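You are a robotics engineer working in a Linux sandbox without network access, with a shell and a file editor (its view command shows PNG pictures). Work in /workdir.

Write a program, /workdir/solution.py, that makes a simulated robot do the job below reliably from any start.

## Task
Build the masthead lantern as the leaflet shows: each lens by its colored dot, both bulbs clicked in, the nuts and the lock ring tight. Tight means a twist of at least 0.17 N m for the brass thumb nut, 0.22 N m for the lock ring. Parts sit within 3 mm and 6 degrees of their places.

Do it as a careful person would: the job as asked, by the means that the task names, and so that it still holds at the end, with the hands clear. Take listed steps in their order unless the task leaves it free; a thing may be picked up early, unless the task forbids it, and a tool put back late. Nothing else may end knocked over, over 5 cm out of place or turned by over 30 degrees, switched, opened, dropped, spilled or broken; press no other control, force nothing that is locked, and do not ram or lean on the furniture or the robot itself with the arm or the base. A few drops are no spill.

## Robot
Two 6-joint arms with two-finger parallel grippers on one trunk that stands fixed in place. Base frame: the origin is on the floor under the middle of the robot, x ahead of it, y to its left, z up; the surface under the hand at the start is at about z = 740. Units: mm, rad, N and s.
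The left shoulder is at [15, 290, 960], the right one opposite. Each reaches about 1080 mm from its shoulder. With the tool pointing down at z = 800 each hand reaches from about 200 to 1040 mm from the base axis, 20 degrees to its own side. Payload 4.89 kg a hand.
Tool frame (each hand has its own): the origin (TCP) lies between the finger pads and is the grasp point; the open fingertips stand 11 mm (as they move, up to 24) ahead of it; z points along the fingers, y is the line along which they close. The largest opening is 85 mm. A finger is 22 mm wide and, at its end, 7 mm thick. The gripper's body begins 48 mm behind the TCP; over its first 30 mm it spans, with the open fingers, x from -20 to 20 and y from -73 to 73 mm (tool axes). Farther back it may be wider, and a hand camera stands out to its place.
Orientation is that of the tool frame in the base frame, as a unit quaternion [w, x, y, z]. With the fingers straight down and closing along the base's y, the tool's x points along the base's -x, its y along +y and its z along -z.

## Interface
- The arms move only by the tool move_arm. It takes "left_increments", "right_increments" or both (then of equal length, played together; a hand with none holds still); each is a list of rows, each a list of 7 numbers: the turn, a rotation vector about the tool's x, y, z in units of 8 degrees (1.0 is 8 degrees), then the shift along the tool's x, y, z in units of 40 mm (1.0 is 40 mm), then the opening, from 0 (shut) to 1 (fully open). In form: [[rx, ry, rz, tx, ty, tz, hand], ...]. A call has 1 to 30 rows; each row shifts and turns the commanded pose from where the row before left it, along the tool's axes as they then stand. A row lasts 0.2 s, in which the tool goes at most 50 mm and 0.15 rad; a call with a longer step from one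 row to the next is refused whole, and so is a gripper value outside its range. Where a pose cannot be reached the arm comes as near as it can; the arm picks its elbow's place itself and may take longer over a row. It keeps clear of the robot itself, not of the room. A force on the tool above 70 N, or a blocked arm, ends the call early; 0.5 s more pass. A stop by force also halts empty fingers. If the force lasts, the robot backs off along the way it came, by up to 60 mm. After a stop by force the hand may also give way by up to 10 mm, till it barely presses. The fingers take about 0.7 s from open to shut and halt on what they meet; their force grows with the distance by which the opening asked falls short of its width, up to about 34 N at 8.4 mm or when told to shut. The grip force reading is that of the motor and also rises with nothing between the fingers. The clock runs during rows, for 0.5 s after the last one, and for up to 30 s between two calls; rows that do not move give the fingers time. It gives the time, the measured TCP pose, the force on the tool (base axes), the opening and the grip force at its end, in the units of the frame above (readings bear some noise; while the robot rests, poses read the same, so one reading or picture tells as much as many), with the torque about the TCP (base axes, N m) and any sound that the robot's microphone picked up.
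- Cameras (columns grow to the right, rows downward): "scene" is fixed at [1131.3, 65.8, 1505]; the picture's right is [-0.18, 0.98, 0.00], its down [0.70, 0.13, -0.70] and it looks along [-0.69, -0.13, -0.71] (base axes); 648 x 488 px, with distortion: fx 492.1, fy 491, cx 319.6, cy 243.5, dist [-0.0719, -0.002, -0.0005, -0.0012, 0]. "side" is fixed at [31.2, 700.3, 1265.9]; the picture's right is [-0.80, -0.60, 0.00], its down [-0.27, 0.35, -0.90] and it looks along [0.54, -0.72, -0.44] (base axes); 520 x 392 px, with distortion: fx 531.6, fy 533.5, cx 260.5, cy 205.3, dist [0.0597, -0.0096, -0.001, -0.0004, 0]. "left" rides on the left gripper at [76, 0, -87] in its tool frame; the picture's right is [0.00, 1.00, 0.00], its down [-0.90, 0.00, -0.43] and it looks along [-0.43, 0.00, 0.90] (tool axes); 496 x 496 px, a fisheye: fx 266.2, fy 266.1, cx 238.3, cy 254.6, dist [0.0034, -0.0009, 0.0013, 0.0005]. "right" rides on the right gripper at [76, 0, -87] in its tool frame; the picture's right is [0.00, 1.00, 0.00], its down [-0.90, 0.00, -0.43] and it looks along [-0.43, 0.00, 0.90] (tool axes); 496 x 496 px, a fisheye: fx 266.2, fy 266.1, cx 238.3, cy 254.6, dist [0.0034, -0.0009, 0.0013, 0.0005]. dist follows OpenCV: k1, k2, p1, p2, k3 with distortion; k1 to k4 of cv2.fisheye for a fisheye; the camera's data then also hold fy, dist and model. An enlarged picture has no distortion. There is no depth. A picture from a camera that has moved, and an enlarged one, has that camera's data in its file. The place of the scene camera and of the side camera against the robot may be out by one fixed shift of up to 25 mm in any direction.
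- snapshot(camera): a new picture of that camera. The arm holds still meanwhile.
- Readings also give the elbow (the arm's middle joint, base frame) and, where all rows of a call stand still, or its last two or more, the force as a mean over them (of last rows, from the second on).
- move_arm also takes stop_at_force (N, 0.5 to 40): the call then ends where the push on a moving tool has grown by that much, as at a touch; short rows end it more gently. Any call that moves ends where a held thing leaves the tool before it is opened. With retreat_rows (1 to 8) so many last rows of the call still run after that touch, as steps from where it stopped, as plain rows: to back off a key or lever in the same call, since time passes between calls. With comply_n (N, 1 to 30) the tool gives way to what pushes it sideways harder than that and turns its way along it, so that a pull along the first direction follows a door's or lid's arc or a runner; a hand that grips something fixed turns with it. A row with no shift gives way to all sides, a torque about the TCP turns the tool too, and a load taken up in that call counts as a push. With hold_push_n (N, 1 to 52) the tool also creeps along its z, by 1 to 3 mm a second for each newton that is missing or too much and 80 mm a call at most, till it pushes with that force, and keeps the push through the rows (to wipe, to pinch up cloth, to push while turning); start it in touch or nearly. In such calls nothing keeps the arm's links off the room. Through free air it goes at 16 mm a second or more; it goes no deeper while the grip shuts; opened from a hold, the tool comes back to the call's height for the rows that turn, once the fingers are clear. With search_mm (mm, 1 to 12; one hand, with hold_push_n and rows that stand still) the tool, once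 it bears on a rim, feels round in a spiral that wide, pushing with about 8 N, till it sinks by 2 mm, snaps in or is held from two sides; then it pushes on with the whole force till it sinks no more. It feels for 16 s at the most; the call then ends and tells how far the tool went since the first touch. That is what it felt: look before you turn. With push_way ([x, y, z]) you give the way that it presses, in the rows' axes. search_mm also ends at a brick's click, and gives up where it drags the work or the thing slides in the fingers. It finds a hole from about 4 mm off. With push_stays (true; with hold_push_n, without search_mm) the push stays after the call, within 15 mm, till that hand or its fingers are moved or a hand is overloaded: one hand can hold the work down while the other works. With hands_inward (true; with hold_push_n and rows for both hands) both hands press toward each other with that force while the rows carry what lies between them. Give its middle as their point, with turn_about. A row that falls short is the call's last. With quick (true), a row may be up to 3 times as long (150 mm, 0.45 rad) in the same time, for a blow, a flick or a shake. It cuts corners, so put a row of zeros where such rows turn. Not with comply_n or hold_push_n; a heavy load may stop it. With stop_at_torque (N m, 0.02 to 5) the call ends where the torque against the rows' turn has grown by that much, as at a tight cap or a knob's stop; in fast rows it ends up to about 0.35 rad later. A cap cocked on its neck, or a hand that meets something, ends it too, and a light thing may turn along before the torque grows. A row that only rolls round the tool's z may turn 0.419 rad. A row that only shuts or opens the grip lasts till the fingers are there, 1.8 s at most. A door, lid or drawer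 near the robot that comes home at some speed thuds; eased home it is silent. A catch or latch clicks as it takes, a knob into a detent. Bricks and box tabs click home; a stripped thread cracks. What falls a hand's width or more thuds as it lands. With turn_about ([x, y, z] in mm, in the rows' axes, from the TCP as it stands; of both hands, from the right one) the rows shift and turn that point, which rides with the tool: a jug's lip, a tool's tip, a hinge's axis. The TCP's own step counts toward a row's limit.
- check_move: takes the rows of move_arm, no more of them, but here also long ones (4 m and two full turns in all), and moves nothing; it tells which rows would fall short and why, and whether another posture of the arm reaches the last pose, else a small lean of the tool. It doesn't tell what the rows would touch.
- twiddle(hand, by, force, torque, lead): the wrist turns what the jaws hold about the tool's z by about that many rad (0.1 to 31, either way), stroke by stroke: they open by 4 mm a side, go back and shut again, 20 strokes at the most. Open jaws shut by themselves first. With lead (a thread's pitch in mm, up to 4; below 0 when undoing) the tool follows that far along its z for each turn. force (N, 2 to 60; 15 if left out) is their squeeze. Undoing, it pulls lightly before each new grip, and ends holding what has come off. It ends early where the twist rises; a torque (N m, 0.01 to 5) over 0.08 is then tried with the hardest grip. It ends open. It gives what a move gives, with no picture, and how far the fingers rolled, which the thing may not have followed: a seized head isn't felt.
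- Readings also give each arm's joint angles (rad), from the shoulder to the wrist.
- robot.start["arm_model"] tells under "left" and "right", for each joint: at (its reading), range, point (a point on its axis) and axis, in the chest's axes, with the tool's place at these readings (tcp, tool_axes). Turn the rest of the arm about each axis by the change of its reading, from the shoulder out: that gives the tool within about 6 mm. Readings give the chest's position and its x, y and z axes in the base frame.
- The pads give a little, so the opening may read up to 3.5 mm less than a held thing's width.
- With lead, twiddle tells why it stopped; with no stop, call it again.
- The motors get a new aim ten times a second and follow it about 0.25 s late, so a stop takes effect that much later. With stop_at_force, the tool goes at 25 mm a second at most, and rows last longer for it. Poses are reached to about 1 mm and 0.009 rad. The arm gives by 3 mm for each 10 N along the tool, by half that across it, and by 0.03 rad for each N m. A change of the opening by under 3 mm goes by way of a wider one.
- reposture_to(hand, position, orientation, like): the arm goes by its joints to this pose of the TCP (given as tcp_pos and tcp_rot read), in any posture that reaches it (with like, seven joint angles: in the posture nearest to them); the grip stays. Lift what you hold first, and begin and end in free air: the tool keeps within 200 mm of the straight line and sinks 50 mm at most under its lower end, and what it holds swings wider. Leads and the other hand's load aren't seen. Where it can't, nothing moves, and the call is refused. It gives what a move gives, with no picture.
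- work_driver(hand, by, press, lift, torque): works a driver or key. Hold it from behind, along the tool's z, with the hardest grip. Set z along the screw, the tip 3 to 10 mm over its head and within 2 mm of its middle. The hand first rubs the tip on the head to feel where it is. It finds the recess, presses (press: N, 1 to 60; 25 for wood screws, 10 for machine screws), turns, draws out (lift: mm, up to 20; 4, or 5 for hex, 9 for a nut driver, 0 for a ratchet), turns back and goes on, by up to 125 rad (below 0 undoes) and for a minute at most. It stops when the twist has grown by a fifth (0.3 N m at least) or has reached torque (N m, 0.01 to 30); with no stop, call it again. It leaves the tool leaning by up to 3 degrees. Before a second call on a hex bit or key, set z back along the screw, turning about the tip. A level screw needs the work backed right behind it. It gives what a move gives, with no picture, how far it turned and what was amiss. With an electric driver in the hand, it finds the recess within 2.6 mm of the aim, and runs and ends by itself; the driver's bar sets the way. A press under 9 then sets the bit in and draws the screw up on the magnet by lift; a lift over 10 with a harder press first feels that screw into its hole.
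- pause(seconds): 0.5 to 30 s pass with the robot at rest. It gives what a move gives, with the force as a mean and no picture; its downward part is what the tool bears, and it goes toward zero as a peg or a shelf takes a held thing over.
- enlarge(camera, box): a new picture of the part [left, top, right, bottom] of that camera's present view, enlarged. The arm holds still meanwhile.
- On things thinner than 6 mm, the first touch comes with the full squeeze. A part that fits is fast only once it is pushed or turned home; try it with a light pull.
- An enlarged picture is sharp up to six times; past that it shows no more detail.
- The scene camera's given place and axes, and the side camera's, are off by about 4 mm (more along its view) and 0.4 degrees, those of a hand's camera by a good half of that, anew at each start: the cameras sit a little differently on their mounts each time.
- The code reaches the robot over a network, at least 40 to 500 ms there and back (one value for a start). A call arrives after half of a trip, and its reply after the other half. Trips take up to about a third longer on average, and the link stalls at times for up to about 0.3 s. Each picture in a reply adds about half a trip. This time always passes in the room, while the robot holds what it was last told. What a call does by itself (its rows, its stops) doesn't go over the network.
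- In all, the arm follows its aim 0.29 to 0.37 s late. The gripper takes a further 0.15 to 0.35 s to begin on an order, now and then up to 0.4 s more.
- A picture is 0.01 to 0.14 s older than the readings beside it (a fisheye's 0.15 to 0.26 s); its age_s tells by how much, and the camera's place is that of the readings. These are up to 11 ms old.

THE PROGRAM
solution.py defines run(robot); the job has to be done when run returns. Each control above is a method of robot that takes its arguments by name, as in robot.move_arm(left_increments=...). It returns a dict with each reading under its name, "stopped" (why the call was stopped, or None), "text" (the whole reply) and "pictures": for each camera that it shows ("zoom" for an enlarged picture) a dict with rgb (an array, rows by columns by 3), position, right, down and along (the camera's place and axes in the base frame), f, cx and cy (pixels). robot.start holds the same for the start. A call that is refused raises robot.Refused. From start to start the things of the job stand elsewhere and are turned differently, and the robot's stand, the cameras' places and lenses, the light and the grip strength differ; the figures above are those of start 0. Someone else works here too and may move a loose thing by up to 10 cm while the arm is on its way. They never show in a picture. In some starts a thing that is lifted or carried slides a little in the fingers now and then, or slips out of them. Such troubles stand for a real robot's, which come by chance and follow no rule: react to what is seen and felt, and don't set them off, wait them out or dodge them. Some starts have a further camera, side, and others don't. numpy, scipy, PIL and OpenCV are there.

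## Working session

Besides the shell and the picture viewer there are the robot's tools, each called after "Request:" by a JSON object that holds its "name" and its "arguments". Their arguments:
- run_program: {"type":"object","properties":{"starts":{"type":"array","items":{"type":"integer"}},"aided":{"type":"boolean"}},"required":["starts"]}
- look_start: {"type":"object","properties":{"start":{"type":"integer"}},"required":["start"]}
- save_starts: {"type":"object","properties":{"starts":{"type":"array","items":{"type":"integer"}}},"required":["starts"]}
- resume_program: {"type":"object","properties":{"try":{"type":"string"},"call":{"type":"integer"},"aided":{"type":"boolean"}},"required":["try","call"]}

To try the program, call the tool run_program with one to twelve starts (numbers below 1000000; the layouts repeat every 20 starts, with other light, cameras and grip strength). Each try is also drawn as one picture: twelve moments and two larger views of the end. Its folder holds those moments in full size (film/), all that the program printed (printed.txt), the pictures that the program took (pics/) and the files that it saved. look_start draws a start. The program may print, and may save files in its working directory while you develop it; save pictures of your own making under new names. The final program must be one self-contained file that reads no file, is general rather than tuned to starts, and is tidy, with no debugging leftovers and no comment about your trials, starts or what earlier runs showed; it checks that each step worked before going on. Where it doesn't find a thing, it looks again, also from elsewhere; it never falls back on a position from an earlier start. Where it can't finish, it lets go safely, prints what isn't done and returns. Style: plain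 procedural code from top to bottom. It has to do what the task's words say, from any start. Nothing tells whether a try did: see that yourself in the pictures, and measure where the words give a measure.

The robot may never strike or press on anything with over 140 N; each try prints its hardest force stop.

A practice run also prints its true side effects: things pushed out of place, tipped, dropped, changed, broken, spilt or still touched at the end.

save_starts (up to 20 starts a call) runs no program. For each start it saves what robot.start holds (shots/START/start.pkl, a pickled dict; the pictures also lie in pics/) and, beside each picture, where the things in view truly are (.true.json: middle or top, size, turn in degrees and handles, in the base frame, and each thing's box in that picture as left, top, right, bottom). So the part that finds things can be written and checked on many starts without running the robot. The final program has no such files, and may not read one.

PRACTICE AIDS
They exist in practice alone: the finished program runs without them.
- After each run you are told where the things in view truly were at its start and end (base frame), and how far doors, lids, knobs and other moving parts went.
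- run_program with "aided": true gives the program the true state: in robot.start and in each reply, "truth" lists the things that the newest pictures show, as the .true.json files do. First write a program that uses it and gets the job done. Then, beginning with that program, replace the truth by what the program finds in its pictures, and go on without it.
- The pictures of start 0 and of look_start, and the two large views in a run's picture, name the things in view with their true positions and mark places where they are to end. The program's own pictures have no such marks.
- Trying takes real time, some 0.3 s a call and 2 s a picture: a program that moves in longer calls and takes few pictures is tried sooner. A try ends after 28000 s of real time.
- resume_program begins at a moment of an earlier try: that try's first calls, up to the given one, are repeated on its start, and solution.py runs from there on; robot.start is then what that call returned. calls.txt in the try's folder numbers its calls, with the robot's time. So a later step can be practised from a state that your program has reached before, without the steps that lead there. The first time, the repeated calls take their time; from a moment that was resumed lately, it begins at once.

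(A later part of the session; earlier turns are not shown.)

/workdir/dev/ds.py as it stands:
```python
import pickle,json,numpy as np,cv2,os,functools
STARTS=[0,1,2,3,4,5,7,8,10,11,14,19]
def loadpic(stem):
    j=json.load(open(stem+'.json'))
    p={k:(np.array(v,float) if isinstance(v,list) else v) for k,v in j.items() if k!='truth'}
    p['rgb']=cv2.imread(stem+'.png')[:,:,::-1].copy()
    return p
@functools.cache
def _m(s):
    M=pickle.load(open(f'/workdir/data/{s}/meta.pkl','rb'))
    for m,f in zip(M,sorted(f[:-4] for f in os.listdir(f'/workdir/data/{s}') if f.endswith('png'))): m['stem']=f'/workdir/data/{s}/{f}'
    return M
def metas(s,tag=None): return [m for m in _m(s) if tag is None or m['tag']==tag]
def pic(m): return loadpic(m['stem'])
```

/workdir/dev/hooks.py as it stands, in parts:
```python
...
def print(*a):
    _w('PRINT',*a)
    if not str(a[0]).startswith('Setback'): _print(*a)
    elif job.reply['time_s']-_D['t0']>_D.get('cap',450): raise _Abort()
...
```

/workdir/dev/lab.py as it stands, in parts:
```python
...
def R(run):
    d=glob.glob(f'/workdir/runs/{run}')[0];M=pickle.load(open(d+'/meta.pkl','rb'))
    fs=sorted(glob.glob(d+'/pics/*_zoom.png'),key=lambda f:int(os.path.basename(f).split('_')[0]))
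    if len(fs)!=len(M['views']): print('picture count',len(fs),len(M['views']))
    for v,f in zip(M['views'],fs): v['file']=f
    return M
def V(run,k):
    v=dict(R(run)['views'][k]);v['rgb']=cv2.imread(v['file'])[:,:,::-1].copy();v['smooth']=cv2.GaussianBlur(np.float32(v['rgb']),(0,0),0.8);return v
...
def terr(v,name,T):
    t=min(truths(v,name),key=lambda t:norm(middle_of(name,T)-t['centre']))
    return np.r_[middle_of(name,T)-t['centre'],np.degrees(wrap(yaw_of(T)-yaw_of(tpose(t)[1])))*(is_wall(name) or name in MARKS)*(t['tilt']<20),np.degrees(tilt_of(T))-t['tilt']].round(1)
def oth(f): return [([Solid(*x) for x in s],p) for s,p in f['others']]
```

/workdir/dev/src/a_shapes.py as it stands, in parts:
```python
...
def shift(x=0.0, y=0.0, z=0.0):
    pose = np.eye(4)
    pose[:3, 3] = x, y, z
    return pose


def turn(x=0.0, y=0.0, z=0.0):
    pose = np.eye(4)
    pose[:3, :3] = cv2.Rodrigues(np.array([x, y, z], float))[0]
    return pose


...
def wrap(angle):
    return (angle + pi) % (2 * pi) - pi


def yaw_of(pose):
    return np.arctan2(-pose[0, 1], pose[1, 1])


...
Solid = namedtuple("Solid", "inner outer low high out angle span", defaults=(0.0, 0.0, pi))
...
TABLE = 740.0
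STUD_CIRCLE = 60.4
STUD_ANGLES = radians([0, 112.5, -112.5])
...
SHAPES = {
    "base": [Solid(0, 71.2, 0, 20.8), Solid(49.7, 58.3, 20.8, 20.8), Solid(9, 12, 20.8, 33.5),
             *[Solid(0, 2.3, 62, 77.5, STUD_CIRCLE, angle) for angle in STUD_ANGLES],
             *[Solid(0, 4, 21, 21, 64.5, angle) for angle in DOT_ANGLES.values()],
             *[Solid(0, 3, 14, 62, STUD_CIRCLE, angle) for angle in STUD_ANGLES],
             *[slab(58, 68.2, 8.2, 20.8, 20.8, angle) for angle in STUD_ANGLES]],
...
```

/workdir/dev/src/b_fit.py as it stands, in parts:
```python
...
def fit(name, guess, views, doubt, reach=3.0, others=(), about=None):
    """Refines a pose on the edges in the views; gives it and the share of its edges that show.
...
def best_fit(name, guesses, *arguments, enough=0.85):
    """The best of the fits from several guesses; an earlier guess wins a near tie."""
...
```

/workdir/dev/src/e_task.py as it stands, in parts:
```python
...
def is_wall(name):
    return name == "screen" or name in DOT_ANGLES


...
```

View /workdir/tmp/a.png

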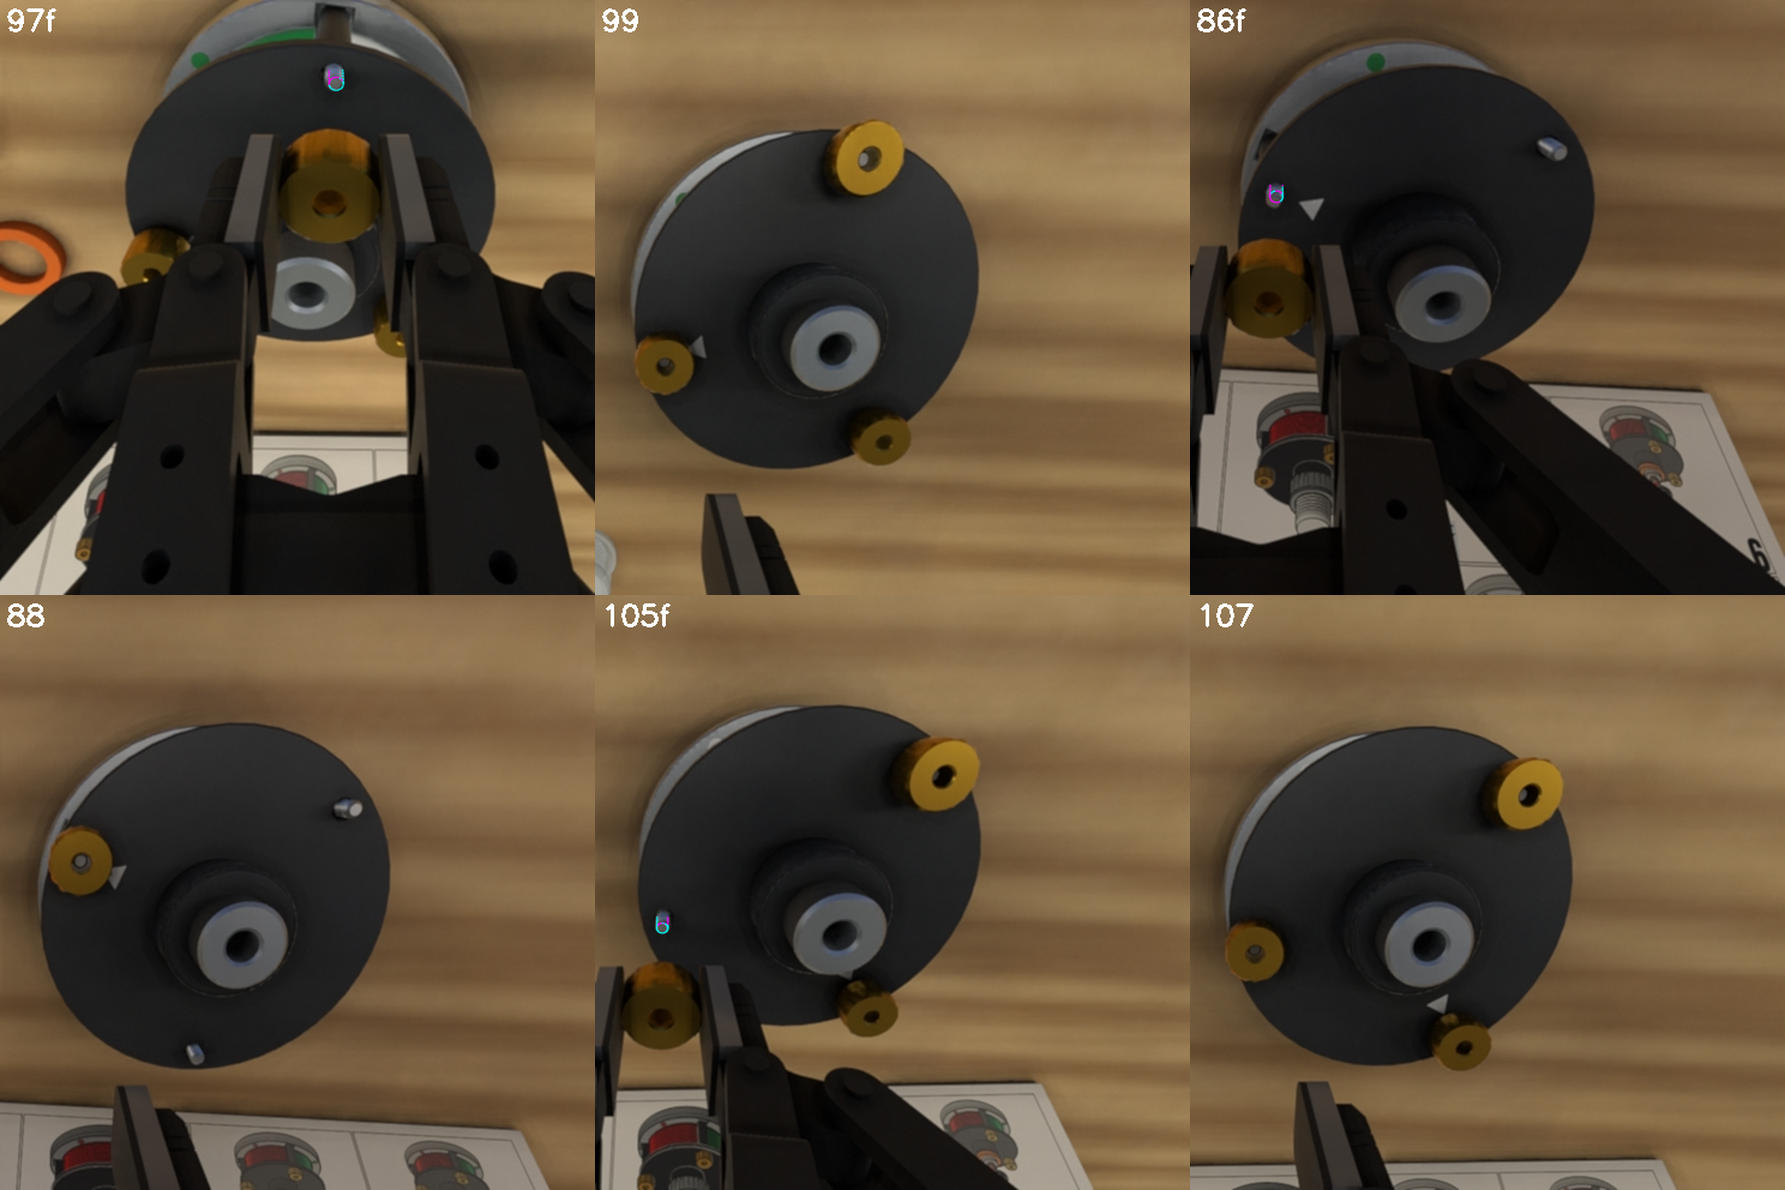

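```bash
cd /workdir; cp -r dev/src dev/src_020; cat > tmp/m5.py <<'P'
from lab import *
import collections,time
for n in range(4):
    SHAPES['marks',n]=SHAPES['base'][3:]+[Solid(3.85,11.2,67.5,83.5,STUD_CIRCLE,a) for a in STUD_ANGLES[:n]]
rows=[]
for d in sorted(glob.glob('runs/020*'))[int(sys.argv[1])::2]:
    run=os.path.basename(d);M=R(run)
    F=[f for f in M['fits'] if f['by'].endswith('track_lantern')]
    seen={}
    for f in F:
        k=tuple(f['views'])
        if k not in seen or f['q']>seen[k]['q']+0.03: seen[k]=f
    for ks,f in seen.items():
        vs=[V(run,k) for k in ks];v=vs[0];by=f['by'].split('/')[0]
        if v['done']>11: continue
        n=int(np.clip(v['done']+(by=='look_at_seat')-8,0,3))
        L=f['pose']@shift(z=TABLE-f['pose'][2,3]);e0=terr(v,'base',L)[3]
        L0=L@turn(z=-radians(e0))
        O=[(s,p) for s,p in oth(f) if s not in(SHAPES['nut'],SHAPES['base'])]
        if f['name']=='deck': O.append((SHAPES['deck'],f['pose']))
        t=time.time()
        res=[fit(('marks',n),L0@turn(z=a+.012),vs,[0,0,.03,0,0,0],2,O,L0) for a in np.arange(-5,6)*.05]
        res=[(np.degrees(wrap(yaw_of(p)-yaw_of(L0))),q) for p,q in res]
        good=max([r for r in res if abs(r[0])<1.3] or [(9,0)],key=lambda r:r[1]);bad=max([r for r in res if abs(r[0])>=1.3],key=lambda r:r[1])
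        rows.append((run[-2:],ks,v['done'],by,e0,good,bad,time.time()-t))
pickle.dump(rows,open(f'tmp/m5_{sys.argv[1]}.pkl','wb'))
P
./py tmp/m5.py 0 & ./py tmp/m5.py 1; wait
./py - <<'P'
import pickle,collections,numpy as np
rows=pickle.load(open('tmp/m5_0.pkl','rb'))+pickle.load(open('tmp/m5_1.pkl','rb'))
G=collections.defaultdict(list)
for r in rows: G[r[2],r[3]].append(r)
for k in sorted(G):
    g=G[k];print(k,len(g),'good %.2f-%.2f'%(min(r[5][1] for r in g),max(r[5][1] for r in g)),'bad max %.2f'%max(r[6][1] for r in g),'margin %.2f'%min(r[5][1]-r[6][1] for r in g),'err %.1f'%max(abs(r[5][0]) for r in g),'vs old med %.2f max %.2f'%(np.median([abs(r[5][0]-r[4]) for r in g]),max(abs(r[5][0]-r[4]) for r in g)),'t %.1f'%g[0][7])
P
```

```text
(0, 'find_lantern') 13 good 0.00-0.65 bad max 0.33 margin -0.26 err 9.0 vs old med 0.01 max 7.50 t 0.2
(0, 'line_up') 12 good 0.48-0.65 bad max 0.32 margin 0.23 err 0.4 vs old med 0.01 max 0.03 t 0.3
(0, 'look_at_seat') 12 good 0.52-0.64 bad max 0.28 margin 0.31 err 0.5 vs old med 0.01 max 0.03 t 0.5
(1, 'line_up') 13 good 0.59-0.70 bad max 0.26 margin 0.36 err 0.5 vs old med 0.01 max 0.02 t 0.3
(1, 'look_at_seat') 12 good 0.54-0.66 bad max 0.23 margin 0.36 err 0.5 vs old med 0.01 max 0.02 t 0.5
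(2, 'line_up') 23 good 0.59-0.76 bad max 0.34 margin 0.37 err 0.5 vs old med 0.03 max 5.61 t 0.2
(2, 'look_at_seat') 11 good 0.58-0.70 bad max 0.24 margin 0.37 err 0.5 vs old med 0.01 max 0.02 t 0.5
(3, 'line_up') 11 good 0.66-0.77 bad max 0.34 margin 0.35 err 0.5 vs old med 0.01 max 0.04 t 0.3
(3, 'look_at_seat') 11 good 0.63-0.72 bad max 0.30 margin 0.35 err 0.5 vs old med 0.00 max 0.01 t 0.6
(4, 'line_up') 11 good 0.61-0.75 bad max 0.29 margin 0.32 err 0.5 vs old med 0.00 max 0.03 t 0.3
(4, 'look_at_seat') 11 good 0.57-0.68 bad max 0.26 margin 0.33 err 0.5 vs old med 0.00 max 0.02 t 0.6
(5, 'line_up') 11 good 0.61-0.76 bad max 0.30 margin 0.36 err 0.6 vs old med 0.00 max 0.02 t 0.3
(5, 'look_at_seat') 11 good 0.58-0.66 bad max 0.29 margin 0.34 err 0.5 vs old med 0.00 max 0.02 t 0.6
(6, 'line_up') 10 good 0.55-0.72 bad max 0.34 margin 0.25 err 0.6 vs old med 0.01 max 0.04 t 0.3
(6, 'look_at_seat') 10 good 0.53-0.64 bad max 0.27 margin 0.29 err 0.4 vs old med 0.00 max 0.01 t 0.6
(7, 'line_up') 11 good 0.42-0.60 bad max 0.30 margin 0.18 err 0.5 vs old med 0.07 max 0.51 t 0.3
(7, 'look_at_seat') 10 good 0.58-0.66 bad max 0.32 margin 0.33 err 0.5 vs old med 0.01 max 0.18 t 0.5
(8, 'line_up') 10 good 0.43-0.72 bad max 0.30 margin 0.20 err 0.6 vs old med 0.70 max 2.42 t 0.2
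(8, 'look_at_seat') 10 good 0.46-0.66 bad max 0.23 margin 0.25 err 0.7 vs old med 0.30 max 1.03 t 0.6
(9, 'line_up') 10 good 0.45-0.66 bad max 0.33 margin 0.14 err 0.7 vs old med 0.79 max 1.96 t 0.3
(9, 'look_at_seat') 10 good 0.46-0.61 bad max 0.25 margin 0.31 err 0.7 vs old med 0.43 max 2.65 t 0.7
(10, 'line_up') 10 good 0.40-0.68 bad max 0.29 margin 0.23 err 0.9 vs old med 1.25 max 2.51 t 0.3
(10, 'look_at_seat') 10 good 0.42-0.62 bad max 0.23 margin 0.20 err 0.6 vs old med 1.35 max 2.96 t 0.7
(11, 'line_up') 10 good 0.39-0.65 bad max 0.26 margin 0.21 err 0.7 vs old med 0.96 max 2.33 t 0.4
(11, 'look_at_seat') 10 good 0.43-0.62 bad max 0.25 margin 0.20 err 0.6 vs old med 1.44 max 3.24 t 0.8
```

```bash
cd /workdir; grep -n -m60 -E "SIGHT|FIT|MOVED|PRINT" runs/020_start56/log.txt | head -14 | cut -c1-220; grep -h "MOVED lantern base" runs/020*/log.txt runs/016*/log.txt | head -20
```

```text
20:     SIGHT base 8 0.44 [587. 185.] err [-1.  -0.5 -0.3] tilt 0.0/0
25:     FIT find_lantern/track_lantern base q0.34 [589.4 186.8 740. ] y3.5 d [-2.   0.2 -0. ] err [ 1.   1.8 -0.3] tilt 0.0/0
26:     FIT find_lantern/track_lantern base q0.35 [589.3 187.2 740. ] y0.2 d [-2.1  0.7 -0. ] err [ 0.9  2.2 -0.3] tilt 0.0/0
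27:PRINT Setback: the base was not found.
45:     SIGHT base 8 0.44 [587. 184.] err [-1.1 -0.5 -0.3] tilt 0.0/0
50:     FIT find_lantern/track_lantern base q0.77 [587.4 184.3 740. ] y1.6 d [ 0.2 -0.2 -0. ] err [-1.  -0.7 -0.3] tilt 0.0/0
81:     SIGHT wide bulb 8 0.67 [453. -42.] err [ 0.1  1.7 -1.1] tilt 0.0/0 | 0.27 [ 509. -219.] err [  56.2 -174.7   -1.1] tilt 0.0/0 | 0.23 [497. 392.] err [ 44.3 435.6  -1.1] tilt 0.0/0 | 0.21 [416. 402.] err [-37.2 44
84:     SIGHT wide bulb 1 0.85 [453. -44.] err [ 0.3 -0.4 -1.1] tilt 0.0/0 | 0.23 [395.   3.] err [-57.9  47.2  -8.6] tilt 90.0/0 | 0.15 [454.  -4.] err [ 1.3 40.3 -8.6] tilt 90.0/0 | 0.13 [451. -88.] err [ -1.7 -44.2  -
87:     FIT pick_up/measure wide bulb q0.92 [453.3 -44.4 739.5] y-0.0 d [-0. -0. -0.] err [ 0.2 -0.4 -1.1] tilt 0.0/0
88:     FIT pick_up/measure wide bulb q0.92 [453.3 -44.4 739.5] y-0.0 d [-0.1 -0.  -6. ] err [ 0.2 -0.4 -1.1] tilt 0.0/0
89:     FIT pick_up/measure wide bulb q0.92 [453.3 -44.4 739.5] y-0.0 d [ 0. -0. -0.] err [ 0.2 -0.4 -1.1] tilt 0.0/0
90:     FIT pick_up/measure wide bulb q0.90 [453.3 -44.4 739.5] y-0.0 d [-0. -0. -0.] err [ 0.2 -0.4 -1.1] tilt 0.0/0
97:     FIT pick_up/check_hold wide bulb q0.90 [453.9 -44.4 739.5] y0.1 d [ 0.3 -0.2  0. ] err [ 0.7 -0.4 -1.1] tilt 0.3/0
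101:     FIT line_up/track_lantern base q0.72 [588.3 185.1 740. ] y1.9 d [ 0.5  0.  -0. ] err [-0.1  0.1 -0.3] tilt 0.0/0
   MOVED lantern base [391.0, 91.0, 779.0] 175.0 -> [395.0, 93.0, 779.0] 178.0 0
   MOVED lantern base [630.0, 157.0, 779.0] 8.0 -> [633.0, 158.0, 779.0] 6.0 0
   MOVED lantern base [514.0, 80.0, 779.0] 61.0 -> [511.0, 78.0, 779.0] 61.0 0
   MOVED lantern base [624.0, 89.0, 779.0] 99.0 -> [621.0, 90.0, 779.0] 99.0 0
```

```bash
cd /workdir; cat > tmp/m6.py <<'P'
from lab import *
import collections
G=collections.defaultdict(list)
for d in sorted(glob.glob('runs/020*')+glob.glob('runs/016*')):
    run=os.path.basename(d);M=R(run);seen=set()
    for f in M['fits']:
        if f['by']!='line_up/check_hold' or f['views'][0] in seen: continue
        k=f['views'][0];seen.add(k);v=V(run,k);name=f['name'];at=v['tool'];hp=inv(at)@f['guess']
        res=[fit(name,at@shift(z=z)@hp,[v],[0,0.03*is_wall(name),0,.2,.05,2],2,(),at@shift(z=12)) for z in (0,3,6,9,12,15,18,-3)]
        res=[(q,terr(v,name,p),(inv(at)@p)[2,3]-hp[2,3]) for p,q in res]
        best=res[0]
        for r in res[1:]:
            if r[0]>best[0]+.03: best=r
        bad=max([r[0] for r in res if abs(r[1][2])>2.8] or [0])
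        G[name].append((run[-2:],k,round(best[0],2),best[1],round(best[2],1),round(bad,2)))
for n,g in G.items():
    print(n,len(g),'q',sorted(r[2] for r in g)[:5],'bad',sorted(r[5] for r in g)[-4:],'zerr %.1f..%.1f'%(min(r[3][2] for r in g),max(r[3][2] for r in g)))
    for r in g:
        if abs(r[4])>2.5 or abs(r[3][2])>2.2: print('    ',*r)
P
./py tmp/m6.py; grep -H "DEPTH.*lens" runs/020*/log.txt | awk '{print substr($1,15,2),$3,$5}' | awk '$3>1.3||$3<-1.3' | tr '\n' ';'
```

```text
wide bulb 18 q [0.76, 0.78, 0.79, 0.8, 0.8] bad [0.48, 0.49, 0.49, 0.57] zerr -1.3..0.2
     53 28 0.8 [-0.5  0.  -1.2  0.   0.2] 4.5 0.36
screen 65 q [0.44, 0.58, 0.63, 0.76, 0.76] bad [0.83, 0.85, 0.86, 0.88] zerr -1.9..1.4
     44 35 0.58 [-0.4  1.   0.3  0.1 -0.6] 14.4 0.43
     44 37 0.86 [0.6 0.5 0.8 0.2 0.5] 4.5 0.63
     52 35 0.92 [ 0.3  0.6 -0.7 -0.3  0.1] 3.9 0.65
     52 42 0.44 [  1.7  -3.   -1.   -0.1 -10.2] 17.1 0.32
     52 44 0.77 [-0.2 -0.3 -0.4  0.5 -0.2] 18.9 0.57
     52 46 0.78 [-0.3 -0.8 -1.9  0.1 -0.6] 12.8 0.52
red lens 17 q [0.6, 0.6, 0.66, 0.67, 0.69] bad [0.69, 0.69, 0.77, 0.83] zerr -3.5..0.2
     22 56 0.6 [-0.1 -0.6 -2.6  0.7  0.5] 2.3 0.6
     22 58 0.69 [ 0.5 -0.8 -3.3  0.5 -0.1] 4.5 0.69
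     23 56 0.77 [-0.1  0.7 -2.6 -0.8 -0.7] 2.2 0.77
     40 56 0.83 [-0.2  0.3 -2.5 -0.5  0.6] 2.3 0.83
     53 81 0.66 [ 0.2  0.6 -3.5  1.   0.2] 3.0 0.68
     56 66 0.69 [-0.7  0.  -2.3 -0.1  1. ] 1.6 0.69
green lens 16 q [0.64, 0.66, 0.69, 0.74, 0.76] bad [0.65, 0.66, 0.81, 0.84] zerr -3.3..0.6
     23 63 0.84 [-0.1 -0.6 -2.9  0.7  0.4] 4.5 0.84
     40 63 0.66 [-0.5  0.3 -3.1  0.4  0.2] 3.4 0.66
     48 63 0.81 [ 0.3 -0.2 -3.3  0.2  0.1] 2.6 0.81
white lens 23 q [0.59, 0.62, 0.63, 0.63, 0.65] bad [0.68, 0.74, 0.75, 0.79] zerr -4.3..1.1
     22 75 0.63 [ 0.6  0.4 -2.7  0.4  0.6] 2.8 0.64
     22 77 0.73 [ 0.1 -0.3 -3.9  0.4  0.3] -0.2 0.74
     22 79 0.79 [ 0.9  0.7 -4.3  0.3  0.4] -0.1 0.79
     26 74 0.81 [ 0.6  0.2 -2.5  0.8  0.1] 1.8 0.53
     31 88 0.66 [ 0.7 -0.5 -1.3  0.6  0.1] 3.7 0.51
     31 90 0.67 [ 1.1 -0.6 -1.1  0.8  0.3] 5.9 0.52
     46 74 0.81 [-0.3 -0.2 -1.2  0.2  0.3] 6.1 0.5
     57 70 0.72 [ 0.5  0.6 -2.4  0.1  0.3] 2.0 0.49
     58 70 0.65 [ 0.4 -0.8 -3.2  0.2  0.6] 4.9 0.65
     59 75 0.75 [ 0.3  0.1 -2.7  0.4  0.2] 2.9 0.75
deck 38 q [0.69, 0.7, 0.71, 0.71, 0.72] bad [0.39, 0.39, 0.4, 0.41] zerr -1.3..0.2
nut 42 q [0.63, 0.65, 0.65, 0.66, 0.66] bad [0.3, 0.3, 0.33, 0.34] zerr -1.1..1.0
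slim bulb 14 q [0.79, 0.81, 0.81, 0.84, 0.84] bad [0.52, 0.53, 0.54, 0.58] zerr -1.3..-0.1
seal 15 q [0.47, 0.77, 0.77, 0.78, 0.79] bad [0.47, 0.47, 0.47, 0.47] zerr -1.4..0.1
dome 14 q [0.65, 0.67, 0.68, 0.71, 0.71] bad [0.48, 0.48, 0.5, 0.52] zerr -2.2..-0.8
lock ring 15 q [0.85, 0.85, 0.85, 0.85, 0.85] bad [0.46, 0.54, 0.55, 0.55] zerr -1.1..-0.1
     23 143 0.87 [-0.8 -0.  -0.6  0.   0.4] 6.2 0.38
     23 145 0.86 [-0.   0.  -0.1  0.  -0.5] 6.2 0.37
40 red -1.9;40 green -3.1;40 white -2.0;44 white 1.7;48 red -1.9;48 green -2.8;49 white -2.1;53 red -2.8;56 red -1.4;56 white -1.8;57 white -2.0;58 green 2.0;58 white -2.5;59 white -3.0;
```

```bash
cd /workdir; ./sv 020_start40 1.2 56f 63f 020_start48 63f 020_start58 70f 020_start59 75f 020_start44 35f
```

```text
(no output)
```

View /workdir/tmp/a.png

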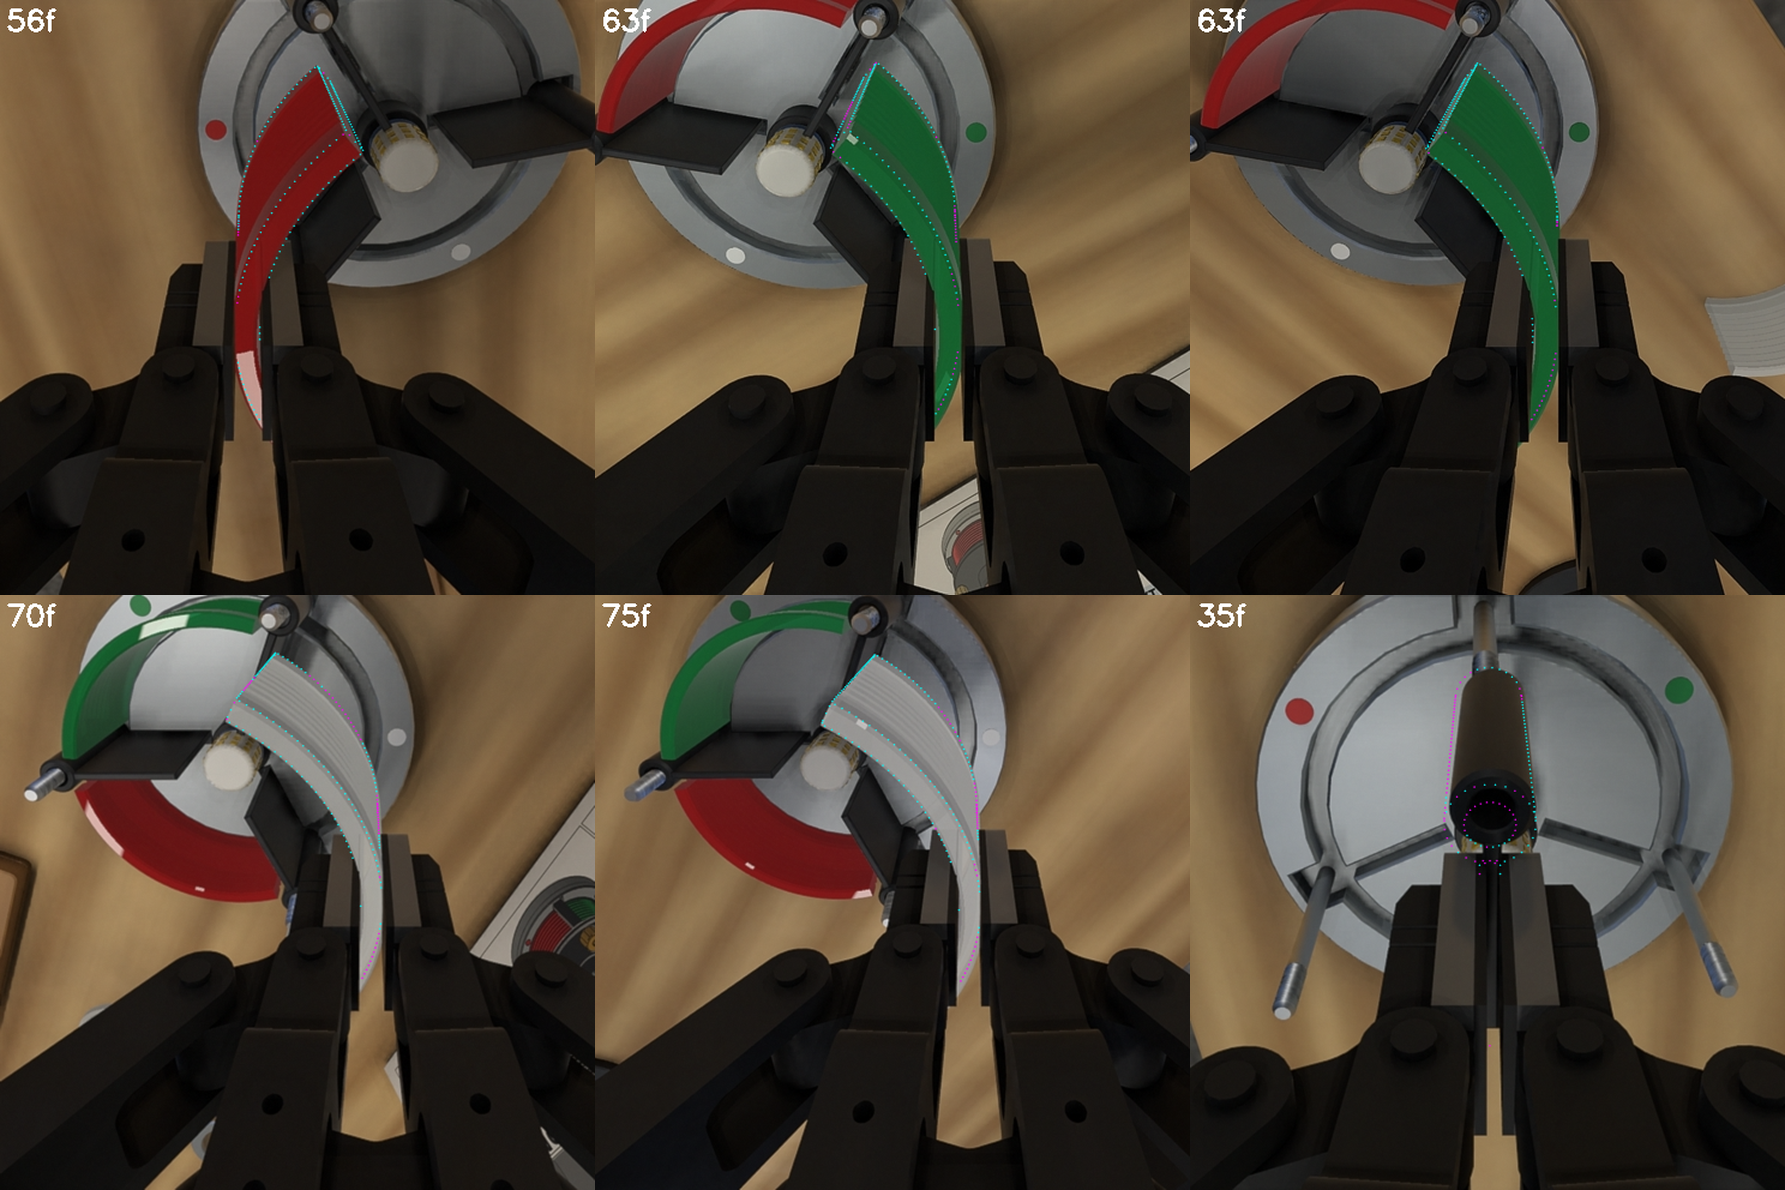

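```bash
cd /workdir; cat > tmp/m7.py <<'P'
from lab import *
import collections
C=[]
for d in sorted(glob.glob('runs/020*')+glob.glob('runs/016*')):
    run=os.path.basename(d);M=R(run);seen=set();last=None
    for f in M['fits']:
        if f['by']=='pick_up/check_hold': last=f
        if f['by']!='line_up/check_hold' or f['views'][0] in seen or not is_wall(f['name']): continue
        k=f['views'][0];seen.add(k)
        if last is None: continue
        C.append((run,k,V(run,k),f,V(run,last['views'][0])));last=None
for doubt in ([0,.03,0,.2,.05,2],[0,.03,.01,.2,.05,2],[0,.03,.01,.2,.3,2],[.005,.03,.01,.2,.3,2],[0,.03,.01,.02,.3,2],[0,.01,.01,.02,.1,.5],[0,.03,.01,0,.3,.2],[0.005,.03,.01,0,.3,.1]):
  print(doubt)
  for kind in ('lens','screen'):
    E=[];Q=[];D=[]
    for run,k,v,f,v0 in C:
        name=f['name']
        if kind not in name or (run[-2:],k)==('52',42): continue
        at=v['tool'];hp=inv(at)@f['guess']
        p,q=best_fit(name,[at@shift(z=z)@hp for z in (0,3,6,9,12,15,18)],[v],doubt,2,(),at@shift(z=12))
        p0,q0=fit(name,v0['tool']@hp,[v0],doubt,2,(),v0['tool']@shift(z=12))
        E.append(terr(v,name,p));Q.append(q);D.append(terr(v,name,p@inv(inv(v0['tool'])@p0)@hp))
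    E=np.array(E);D=np.array(D);print('  ',kind,len(E),'rms',np.sqrt((E**2).mean(0)),'z',E[:,2].min(),E[:,2].max(),'q',np.sort(Q)[:3],'| diff rms',np.sqrt((D**2).mean(0)),D[:,2].min(),D[:,2].max())
P
./py tmp/m7.py; for d in runs/020*; do echo -n "$(basename $d): "; awk '/^STEP/{s=$2} /line_up\/travel/{c[s]++} END{for(k in c) if(c[k]>1) printf "%s x%d, ",k,c[k]; print ""}' $d/log.txt; done
```

```text
[0, 0.03, 0, 0.2, 0.05, 2]
   lens 32 rms [0.39 0.42 1.78 0.51 1.08] z -3.5 0.6 q [0.6  0.62 0.64] | diff rms [0.6  0.54 1.21 0.51 1.03] -3.8 1.8
   screen 37 rms [ 0.47  0.37  0.63  0.28 41.63] z -1.7 1.4 q [0.58 0.63 0.76] | diff rms [ 0.44  0.39  0.51  0.28 41.76] -1.5 0.8
[0, 0.03, 0.01, 0.2, 0.05, 2]
   lens 32 rms [0.45 0.43 0.97 0.49 0.55] z -2.4 1.3 q [0.65 0.66 0.66] | diff rms [0.61 0.5  0.57 0.5  0.6 ] -1.7 0.6
   screen 37 rms [ 0.47  0.34  0.6   0.71 41.64] z -1.7 0.8 q [0.85 0.86 0.86] | diff rms [ 0.44  0.36  0.48  0.34 41.76] -1.4 0.5
[0, 0.03, 0.01, 0.2, 0.3, 2]
   lens 32 rms [0.43 0.44 0.66 0.57 0.64] z -1.4 0.4 q [0.79 0.8  0.8 ] | diff rms [0.58 0.53 0.43 0.53 0.54] -1.0 0.4
   screen 37 rms [ 0.47  0.38  0.65  0.38 41.64] z -1.7 1.4 q [0.85 0.86 0.86] | diff rms [ 0.45  0.36  0.52  0.31 41.76] -1.5 0.9
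[0.005, 0.03, 0.01, 0.2, 0.3, 2]
   lens 32 rms [0.43 0.44 0.64 0.52 0.57] z -1.4 0.4 q [0.79 0.8  0.81] | diff rms [0.57 0.5  0.46 0.55 0.41] -1.1 0.4
   screen 37 rms [ 0.47  0.37  0.65  0.38 41.64] z -1.7 1.4 q [0.85 0.87 0.87] | diff rms [ 0.45  0.35  0.51  0.3  41.75] -1.5 0.8
[0, 0.03, 0.01, 0.02, 0.3, 2]
   lens 32 rms [0.44 0.45 0.77 0.54 0.69] z -2.2 0.9 q [0.78 0.79 0.8 ] | diff rms [0.56 0.52 0.56 0.55 0.58] -1.8 0.5
   screen 37 rms [ 0.45  0.38  0.7   0.38 41.61] z -1.5 1.4 q [0.84 0.84 0.86] | diff rms [ 0.44  0.37  0.49  0.32 41.75] -1.4 0.9
[0, 0.01, 0.01, 0.02, 0.1, 0.5]
   lens 32 rms [0.47 0.43 0.6  0.4  0.54] z -1.8 0.9 q [0.69 0.7  0.72] | diff rms [0.56 0.5  0.55 0.54 0.32] -1.7 0.5
   screen 37 rms [ 0.44  0.34  0.59  0.65 41.65] z -1.6 1.1 q [0.8  0.84 0.84] | diff rms [ 0.43  0.36  0.45  0.32 41.75] -1.4 0.5
[0, 0.03, 0.01, 0, 0.3, 0.2]
   lens 32 rms [0.44 0.46 0.49 0.5  0.57] z -1.4 0.5 q [0.76 0.78 0.8 ] | diff rms [0.57 0.51 0.47 0.5  0.49] -1.3 0.5
   screen 37 rms [ 0.46  0.39  0.48  0.39 41.69] z -1.5 0.7 q [0.81 0.83 0.84] | diff rms [ 0.44  0.36  0.47  0.32 41.75] -1.4 0.5
[0.005, 0.03, 0.01, 0, 0.3, 0.1]
   lens 32 rms [0.44 0.47 0.47 0.49 0.57] z -1.3 0.5 q [0.75 0.78 0.8 ] | diff rms [0.56 0.51 0.48 0.56 0.39] -1.3 0.5
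   screen 37 rms [ 0.46  0.4   0.47  0.38 41.71] z -1.5 0.6 q [0.8  0.82 0.83] | diff rms [ 0.44  0.35  0.47  0.3  41.72] -1.4 0.5
020_start40: 3 x2, 
020_start44: 1 x2, 
020_start46: 9 x2, 
020_start48: 
020_start49: 
020_start52: 1 x2, 2 x13, 
020_start53: 2 x2, 
020_start55: 
020_start56: 
020_start57: 2 x2, 
020_start58: 7 x2, 
020_start59: 
```

```bash
cd /workdir; for a in "40 3" "57 2" "52 1" "58 7"; do set -- $a; echo "== $a"; W=150 ./lg 020_start$1 $2 "servo/move|VIEW" | awk '/line_up\/travel/{on=1} on{print} /DEPTH/{exit}'; done
```

```text
== 40 3
205 t352 line_up/travel r [560.6 20.3 882.5] y131.8 w 3.0 
206 t354 line_up/travel r [583.5 48.8 882.3] y-179.8 w 3.0 
 FIT line_up/track_lantern base q0.77 [544.1 49.7 740.] y113.0 d [0.5 0.1 -0.] err [0.2 -0.6 -0.2]
 FIT line_up/check_hold screen q0.95 [605. 49. 832.1] y-179.8 d [-0. 0. -0.5] err [0.9 -0.1 -1.] tilt 0.4/1
211 t358 insert/insert r [583.1 50. 881.5] y-179.3 w 3.0 
212 t359 insert/approach r [583.3 50.3 875.2] y-179.3 w 3.0 
215 t368 insert/insert/press r [583.1 50.2 814.3] y-179.3 F [1.4, -0.4, -0.3] w 3.0 
216 t371 insert/insert/press r [583.6 50.4 803.7] y-179.3 F [-0.1, -0.4, 4.7] w 3.0 
 DEPTH screen -0.6 grip 26.1
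== 57 2
158 t278 line_up/travel r [598.3 96.2 880.3] y-43.5 w 3.0 
159 t280 line_up/travel r [599.5 139. 878.9] y-68.5 w 3.0 
 FIT line_up/track_lantern base q0.72 [612.4 102.7 740.] y-0.8 d [0.2 0.1 -0.] err [0. -0.3 -0.3]
 FIT line_up/check_hold screen q0.92 [592.1 158.2 828.2] y-68.4 d [0.1 -0.2 -0.6] err [-0.4 -0.4 -0.6] tilt 0.6/0
164 t284 insert/insert r [596.5 139. 882.4] y-68.4 w 3.0 
165 t285 insert/approach r [598.7 139.4 875.4] y-67.8 w 3.0 
169 t296 insert/insert/press r [597.6 139.3 810.1] y-67.8 F [0.1, -0.6, -0.7] w 3.0 
170 t298 insert/insert/press r [598. 139.7 803.9] y-68.0 F [-0.5, -0.4, 5.8] w 3.0 
 DEPTH screen -0.6 grip 21.8
== 52 1
121 t201 line_up/travel l [590.3 104.7 881.6] y42.3 w 2.8 
122 t204 line_up/travel l [634.9 119.6 881.4] y99.8 w 2.8 
 FIT line_up/track_lantern base q0.68 [628.2 158.6 740.] y-80.1 d [0.2 0.1 0.] err [0.1 1. -0.3]
 FIT line_up/check_hold screen q0.68 [638.4 99.5 831.3] y99.7 d [0. 0.3 -0.2] err [0.4 0.1 2.4] tilt 0.4/2
 FIT line_up/check_hold screen q0.91 [638.3 100.8 827.6] y99.7 d [-0.2 1.6 -0.4] err [0.3 0.6 -0.8] tilt 2.1/2
127 t208 insert/insert l [634.8 119.5 885.] y100.3 w 2.8 
128 t209 insert/approach l [634.6 119.8 878.6] y99.8 w 2.8 
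133 t220 insert/insert/press l [634.9 119.8 816.5] y99.8 F [-0.6, 0.3, 0.3] w 2.8 
134 t223 insert/insert/press l [634.8 120.1 805.9] y99.8 F [-1.5, 1.2, 4.2] w 2.8 
 DEPTH screen -1.3 grip 22.5
== 58 7
337 t674 line_up/travel l [523.1 201.3 900.2] y144.8 w 47.4 
 FIT line_up/track_lantern base q0.58 [597.8 148.6 740.] y-154.9 d [-0.3 -0.1 0.] err [0.2 -0.3 -0.3]
 FIT line_up/track_lantern base q0.58 [597.9 148.5 740.] y-155.2 d [-3.2 -0.1 0.] err [0.3 -0.3 -0.3]
 FIT line_up/track_lantern base q0.26 [599.9 151. 740.] y-153.9 d [0.3 -0.3 0.] err [2.2 2.1 -0.3]
 FIT line_up/track_lantern base q0.58 [597.8 148.6 740.] y-154.8 d [1.2 -2.7 0.] err [0.2 -0.3 -0.3]
 FIT line_up/track_lantern base q0.58 [597.8 148.5 740.] y-154.9 d [2.7 -0.1 -0.] err [0.2 -0.3 -0.3]
 FIT line_up/track_lantern base q0.58 [597.8 148.5 740.] y-155.1 d [1.2 2.5 0.] err [0.2 -0.3 -0.3]
 FIT line_up/track_lantern base q0.56 [598. 148.5 740.] y-155.3 d [-1.7 2.4 0.] err [0.3 -0.3 -0.3]
 FIT line_up/check_hold deck q0.71 [523.3 201. 870.5] y-155.2 d [-0.1 0.2 -0.3] err [0.8 0.3 -0.4] tilt 0.4/0
 FIT line_up/check_hold deck q0.71 [523.3 201. 870.5] y-155.2 d [-0.1 0.2 3.2] err [0.8 0.3 -0.4] tilt 0.4/0
 FIT line_up/check_hold deck q0.36 [523.2 201. 863.7] y-155.2 d [-0.2 0.2 -0.1] err [0.6 0.2 -7.2] tilt 0.4/0
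342 t682 insert/insert l [596.9 148.2 862.8] y145.3 w 47.4 
343 t683 insert/approach l [598.4 148.3 853.9] y145.3 w 47.4 
350 t695 insert/insert/press l [597.8 148.6 845.3] y145.4 F [2.0, -1.5, 3.1] w 47.4 
351 t698 insert/insert/press l [597.7 148.6 845.3] y145.4 F [1.0, -1.3, 3.3] w 47.4 
352 t700 insert/insert l [597.7 148.9 859.6] y145.0 w 47.4 
353 t703 line_up/travel l [522.9 200.6 901.3] y145.0 w 47.4 
 FIT line_up/track_lantern base q0.58 [597.8 148.8 740.] y-154.9 d [-0. 0.3 0.] err [0.1 0. -0.3]
 FIT line_up/track_lantern base q0.58 [597.8 148.8 740.] y-155.3 d [-3. 0.2 0.] err [0.2 -0. -0.3]
 FIT line_up/track_lantern base q0.58 [597.8 148.8 740.] y-154.9 d [-1.5 -2.3 0.] err [0.2 0. -0.3]
 FIT line_up/track_lantern base q0.58 [597.8 148.8 740.] y-154.9 d [1.5 -2.3 0.] err [0.2 0. -0.3]
 FIT line_up/track_lantern base q0.58 [597.8 148.8 740.] y-154.9 d [3. 0.3 0.] err [0.2 0. -0.3]
 FIT line_up/track_lantern base q0.58 [597.8 148.8 740.] y-155.2 d [1.5 2.8 -0.] err [0.2 -0. -0.3]
 FIT line_up/track_lantern base q0.57 [597.9 148.7 740.] y-155.2 d [-1.4 2.8 0.] err [0.3 -0.1 -0.3]
 FIT line_up/check_hold deck q0.71 [523.4 200.6 871.3] y-155.0 d [0. 0.1 0.1] err [0.7 0.6 -0.6] tilt 0.3/1
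 FIT line_up/check_hold deck q0.71 [523.4 200.6 871.3] y-155.0 d [0. 0. 3.6] err [0.7 0.6 -0.6] tilt 0.3/1
 FIT line_up/check_hold deck q0.35 [523.3 200.6 864.6] y-155.0 d [-0.1 0.1 0.4] err [0.6 0.7 -7.3] tilt 0.3/1
358 t710 insert/insert l [597.8 149.4 860.4] y145.4 w 47.4 
359 t711 insert/approach l [597. 148.5 855.5] y145.0 w 47.4 
362 t718 insert/insert/press l [598. 148.9 845.2] y145.4 F [0.2, -0.2, 5.3] w 47.4 
363 t721 insert/insert/press l [598. 148.8 845.1] y145.4 F [-0.6, 0.6, 4.1] w 47.4 
364 t727 insert/insert/press l [598. 149.1 832.5] y145.4 F [-0.2, -0.7, -1.8] w 47.4 STOP it sank and bears again, or is held from two sides; the comm
 DEPTH deck 0.3 grip 35.9
```

```bash
cd /workdir; grep -h "turns too hard" runs/0*/log.txt runs/0*/printed.txt | cut -c1-330 | head; grep -l "turns too hard" runs/0*/log.txt runs/0*/printed.txt; grep -h " tighten" runs/020*/log.txt | grep -o "STOP [^[]*" | sed -E 's/row [0-9]+/row N/; s/[0-9.]+/N/g' | sort | uniq -c; ./py - <<'P'
from lab import *
import collections
G=collections.defaultdict(dict)
for d in sorted(glob.glob('runs/020*')+glob.glob('runs/016*')):
    run=os.path.basename(d)
    for f in R(run)['fits']:
        if f['by'].endswith('check_hold') or f['by'].endswith('/look_at_seat'):
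            g=G[f['by'],f['name']];k=run[-2:],f['views'][0];g[k]=max(g.get(k,0),f['q'])
for k in sorted(G): print(k,[(a,round(b,2)) for a,b in sorted(G[k].items(),key=lambda x:x[1])[:4]])
P
```

```text
284 t806.0 twiddle [417.2 259.2 835.7] e [-0.6 -1.1 -0.8] [  1.2   0.5 154.2] F [-0.01, -0.16, -0.05] [0.01, -0.03, 0.01] w 35.7 0.0 it turns too hard, or the strokes slip, at about 0.23 N m ['fingers rolled: 3.159', 'strokes: 4', 'stopped: it turns too hard, or the strokes slip, at about 0.23 N m']
runs/011_start19/log.txt
      2 STOP stopped in row N (left hand): the torque grew by the amount asked; the commanded pose is now the measured one 
      8 STOP stopped in row N (right hand): the torque grew by the amount asked; the commanded pose is now the measured one 
     40 STOP the twist at the wrist rose to the torque asked for 
('fetch/check_hold', 'deck') [(('22', 116), 0.75), (('31', 104), 0.75), (('22', 89), 0.76), (('31', 131), 0.77)]
('fetch/check_hold', 'dome') [(('26', 129), 0.59), (('23', 134), 0.63), (('31', 177), 0.65), (('39', 138), 0.67)]
('fetch/check_hold', 'green lens') [(('23', 61), 0.86), (('26', 65), 0.89), (('22', 63), 0.9), (('39', 79), 0.9)]
('fetch/check_hold', 'lock ring') [(('31', 184), 0.8), (('39', 145), 0.85), (('23', 141), 0.86), (('26', 136), 0.86)]
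('fetch/check_hold', 'nut') [(('26', 97), 0.79), (('23', 87), 0.85), (('26', 90), 0.86), (('26', 106), 0.86)]
('fetch/check_hold', 'red lens') [(('22', 54), 0.82), (('31', 70), 0.84), (('31', 67), 0.84), (('26', 54), 0.85)]
('fetch/check_hold', 'screen') [(('31', 53), 0.84), (('39', 63), 0.86), (('23', 47), 0.86), (('24', 40), 0.86)]
('fetch/check_hold', 'seal') [(('26', 122), 0.84), (('31', 170), 0.85), (('23', 125), 0.85), (('39', 128), 0.85)]
('fetch/check_hold', 'slim bulb') [(('23', 118), 0.85), (('39', 121), 0.86), (('31', 163), 0.88), (('26', 115), 0.88)]
('fetch/check_hold', 'white lens') [(('31', 84), 0.76), (('39', 86), 0.79), (('23', 68), 0.87), (('31', 93), 0.89)]
('fetch/check_hold', 'wide bulb') [(('26', 26), 0.83), (('23', 26), 0.86), (('24', 26), 0.86), (('31', 39), 0.87)]
('line_up/check_hold', 'deck') [(('44', 84), 0.69), (('49', 77), 0.7), (('58', 77), 0.71), (('58', 79), 0.71)]
('line_up/check_hold', 'dome') [(('59', 127), 0.65), (('53', 144), 0.67), (('55', 122), 0.68), (('26', 131), 0.71)]
('line_up/check_hold', 'green lens') [(('39', 81), 0.63), (('58', 63), 0.64), (('40', 63), 0.66), (('31', 79), 0.67)]
('line_up/check_hold', 'lock ring') [(('31', 186), 0.85), (('58', 128), 0.85), (('55', 132), 0.85), (('59', 134), 0.85)]
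('line_up/check_hold', 'nut') [(('44', 91), 0.63), (('44', 105), 0.65), (('44', 98), 0.66), (('56', 108), 0.66)]
('line_up/check_hold', 'red lens') [(('58', 56), 0.6), (('22', 56), 0.61), (('53', 81), 0.67), (('31', 72), 0.67)]
('line_up/check_hold', 'screen') [(('52', 42), 0.31), (('44', 35), 0.43), (('52', 46), 0.52), (('52', 44), 0.52)]
('line_up/check_hold', 'seal') [(('23', 129), 0.47), (('23', 127), 0.77), (('26', 124), 0.77), (('59', 120), 0.78)]
('line_up/check_hold', 'slim bulb') [(('40', 105), 0.8), (('55', 108), 0.81), (('23', 120), 0.81), (('49', 105), 0.84)]
('line_up/check_hold', 'white lens') [(('23', 70), 0.52), (('22', 75), 0.62), (('22', 77), 0.64), (('58', 70), 0.65)]
('line_up/check_hold', 'wide bulb') [(('22', 28), 0.77), (('44', 28), 0.78), (('48', 28), 0.79), (('26', 28), 0.8)]
('pick_up/check_hold', 'deck') [(('49', 75), 0.76), (('55', 78), 0.76), (('44', 82), 0.77), (('53', 100), 0.79)]
('pick_up/check_hold', 'dome') [(('55', 120), 0.57), (('46', 141), 0.61), (('49', 117), 0.62), (('59', 125), 0.62)]
('pick_up/check_hold', 'green lens') [(('46', 62), 0.61), (('55', 64), 0.82), (('44', 68), 0.85), (('46', 65), 0.85)]
('pick_up/check_hold', 'lock ring') [(('49', 124), 0.83), (('59', 132), 0.84), (('40', 124), 0.85), (('57', 126), 0.85)]
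('pick_up/check_hold', 'nut') [(('46', 97), 0.83), (('56', 99), 0.84), (('56', 92), 0.85), (('55', 85), 0.85)]
('pick_up/check_hold', 'red lens') [(('58', 54), 0.78), (('59', 59), 0.79), (('40', 54), 0.85), (('57', 54), 0.86)]
('pick_up/check_hold', 'screen') [(('55', 47), 0.55), (('53', 33), 0.81), (('57', 40), 0.82), (('59', 52), 0.83)]
('pick_up/check_hold', 'seal') [(('49', 110), 0.81), (('40', 110), 0.82), (('46', 134), 0.83), (('55', 113), 0.83)]
('pick_up/check_hold', 'slim bulb') [(('58', 105), 0.83), (('59', 111), 0.85), (('40', 103), 0.85), (('55', 106), 0.85)]
('pick_up/check_hold', 'white lens') [(('58', 68), 0.8), (('56', 78), 0.82), (('46', 72), 0.84), (('59', 73), 0.85)]
('pick_up/check_hold', 'wide bulb') [(('53', 26), 0.85), (('52', 26), 0.85), (('46', 26), 0.86), (('44', 26), 0.86)]
```

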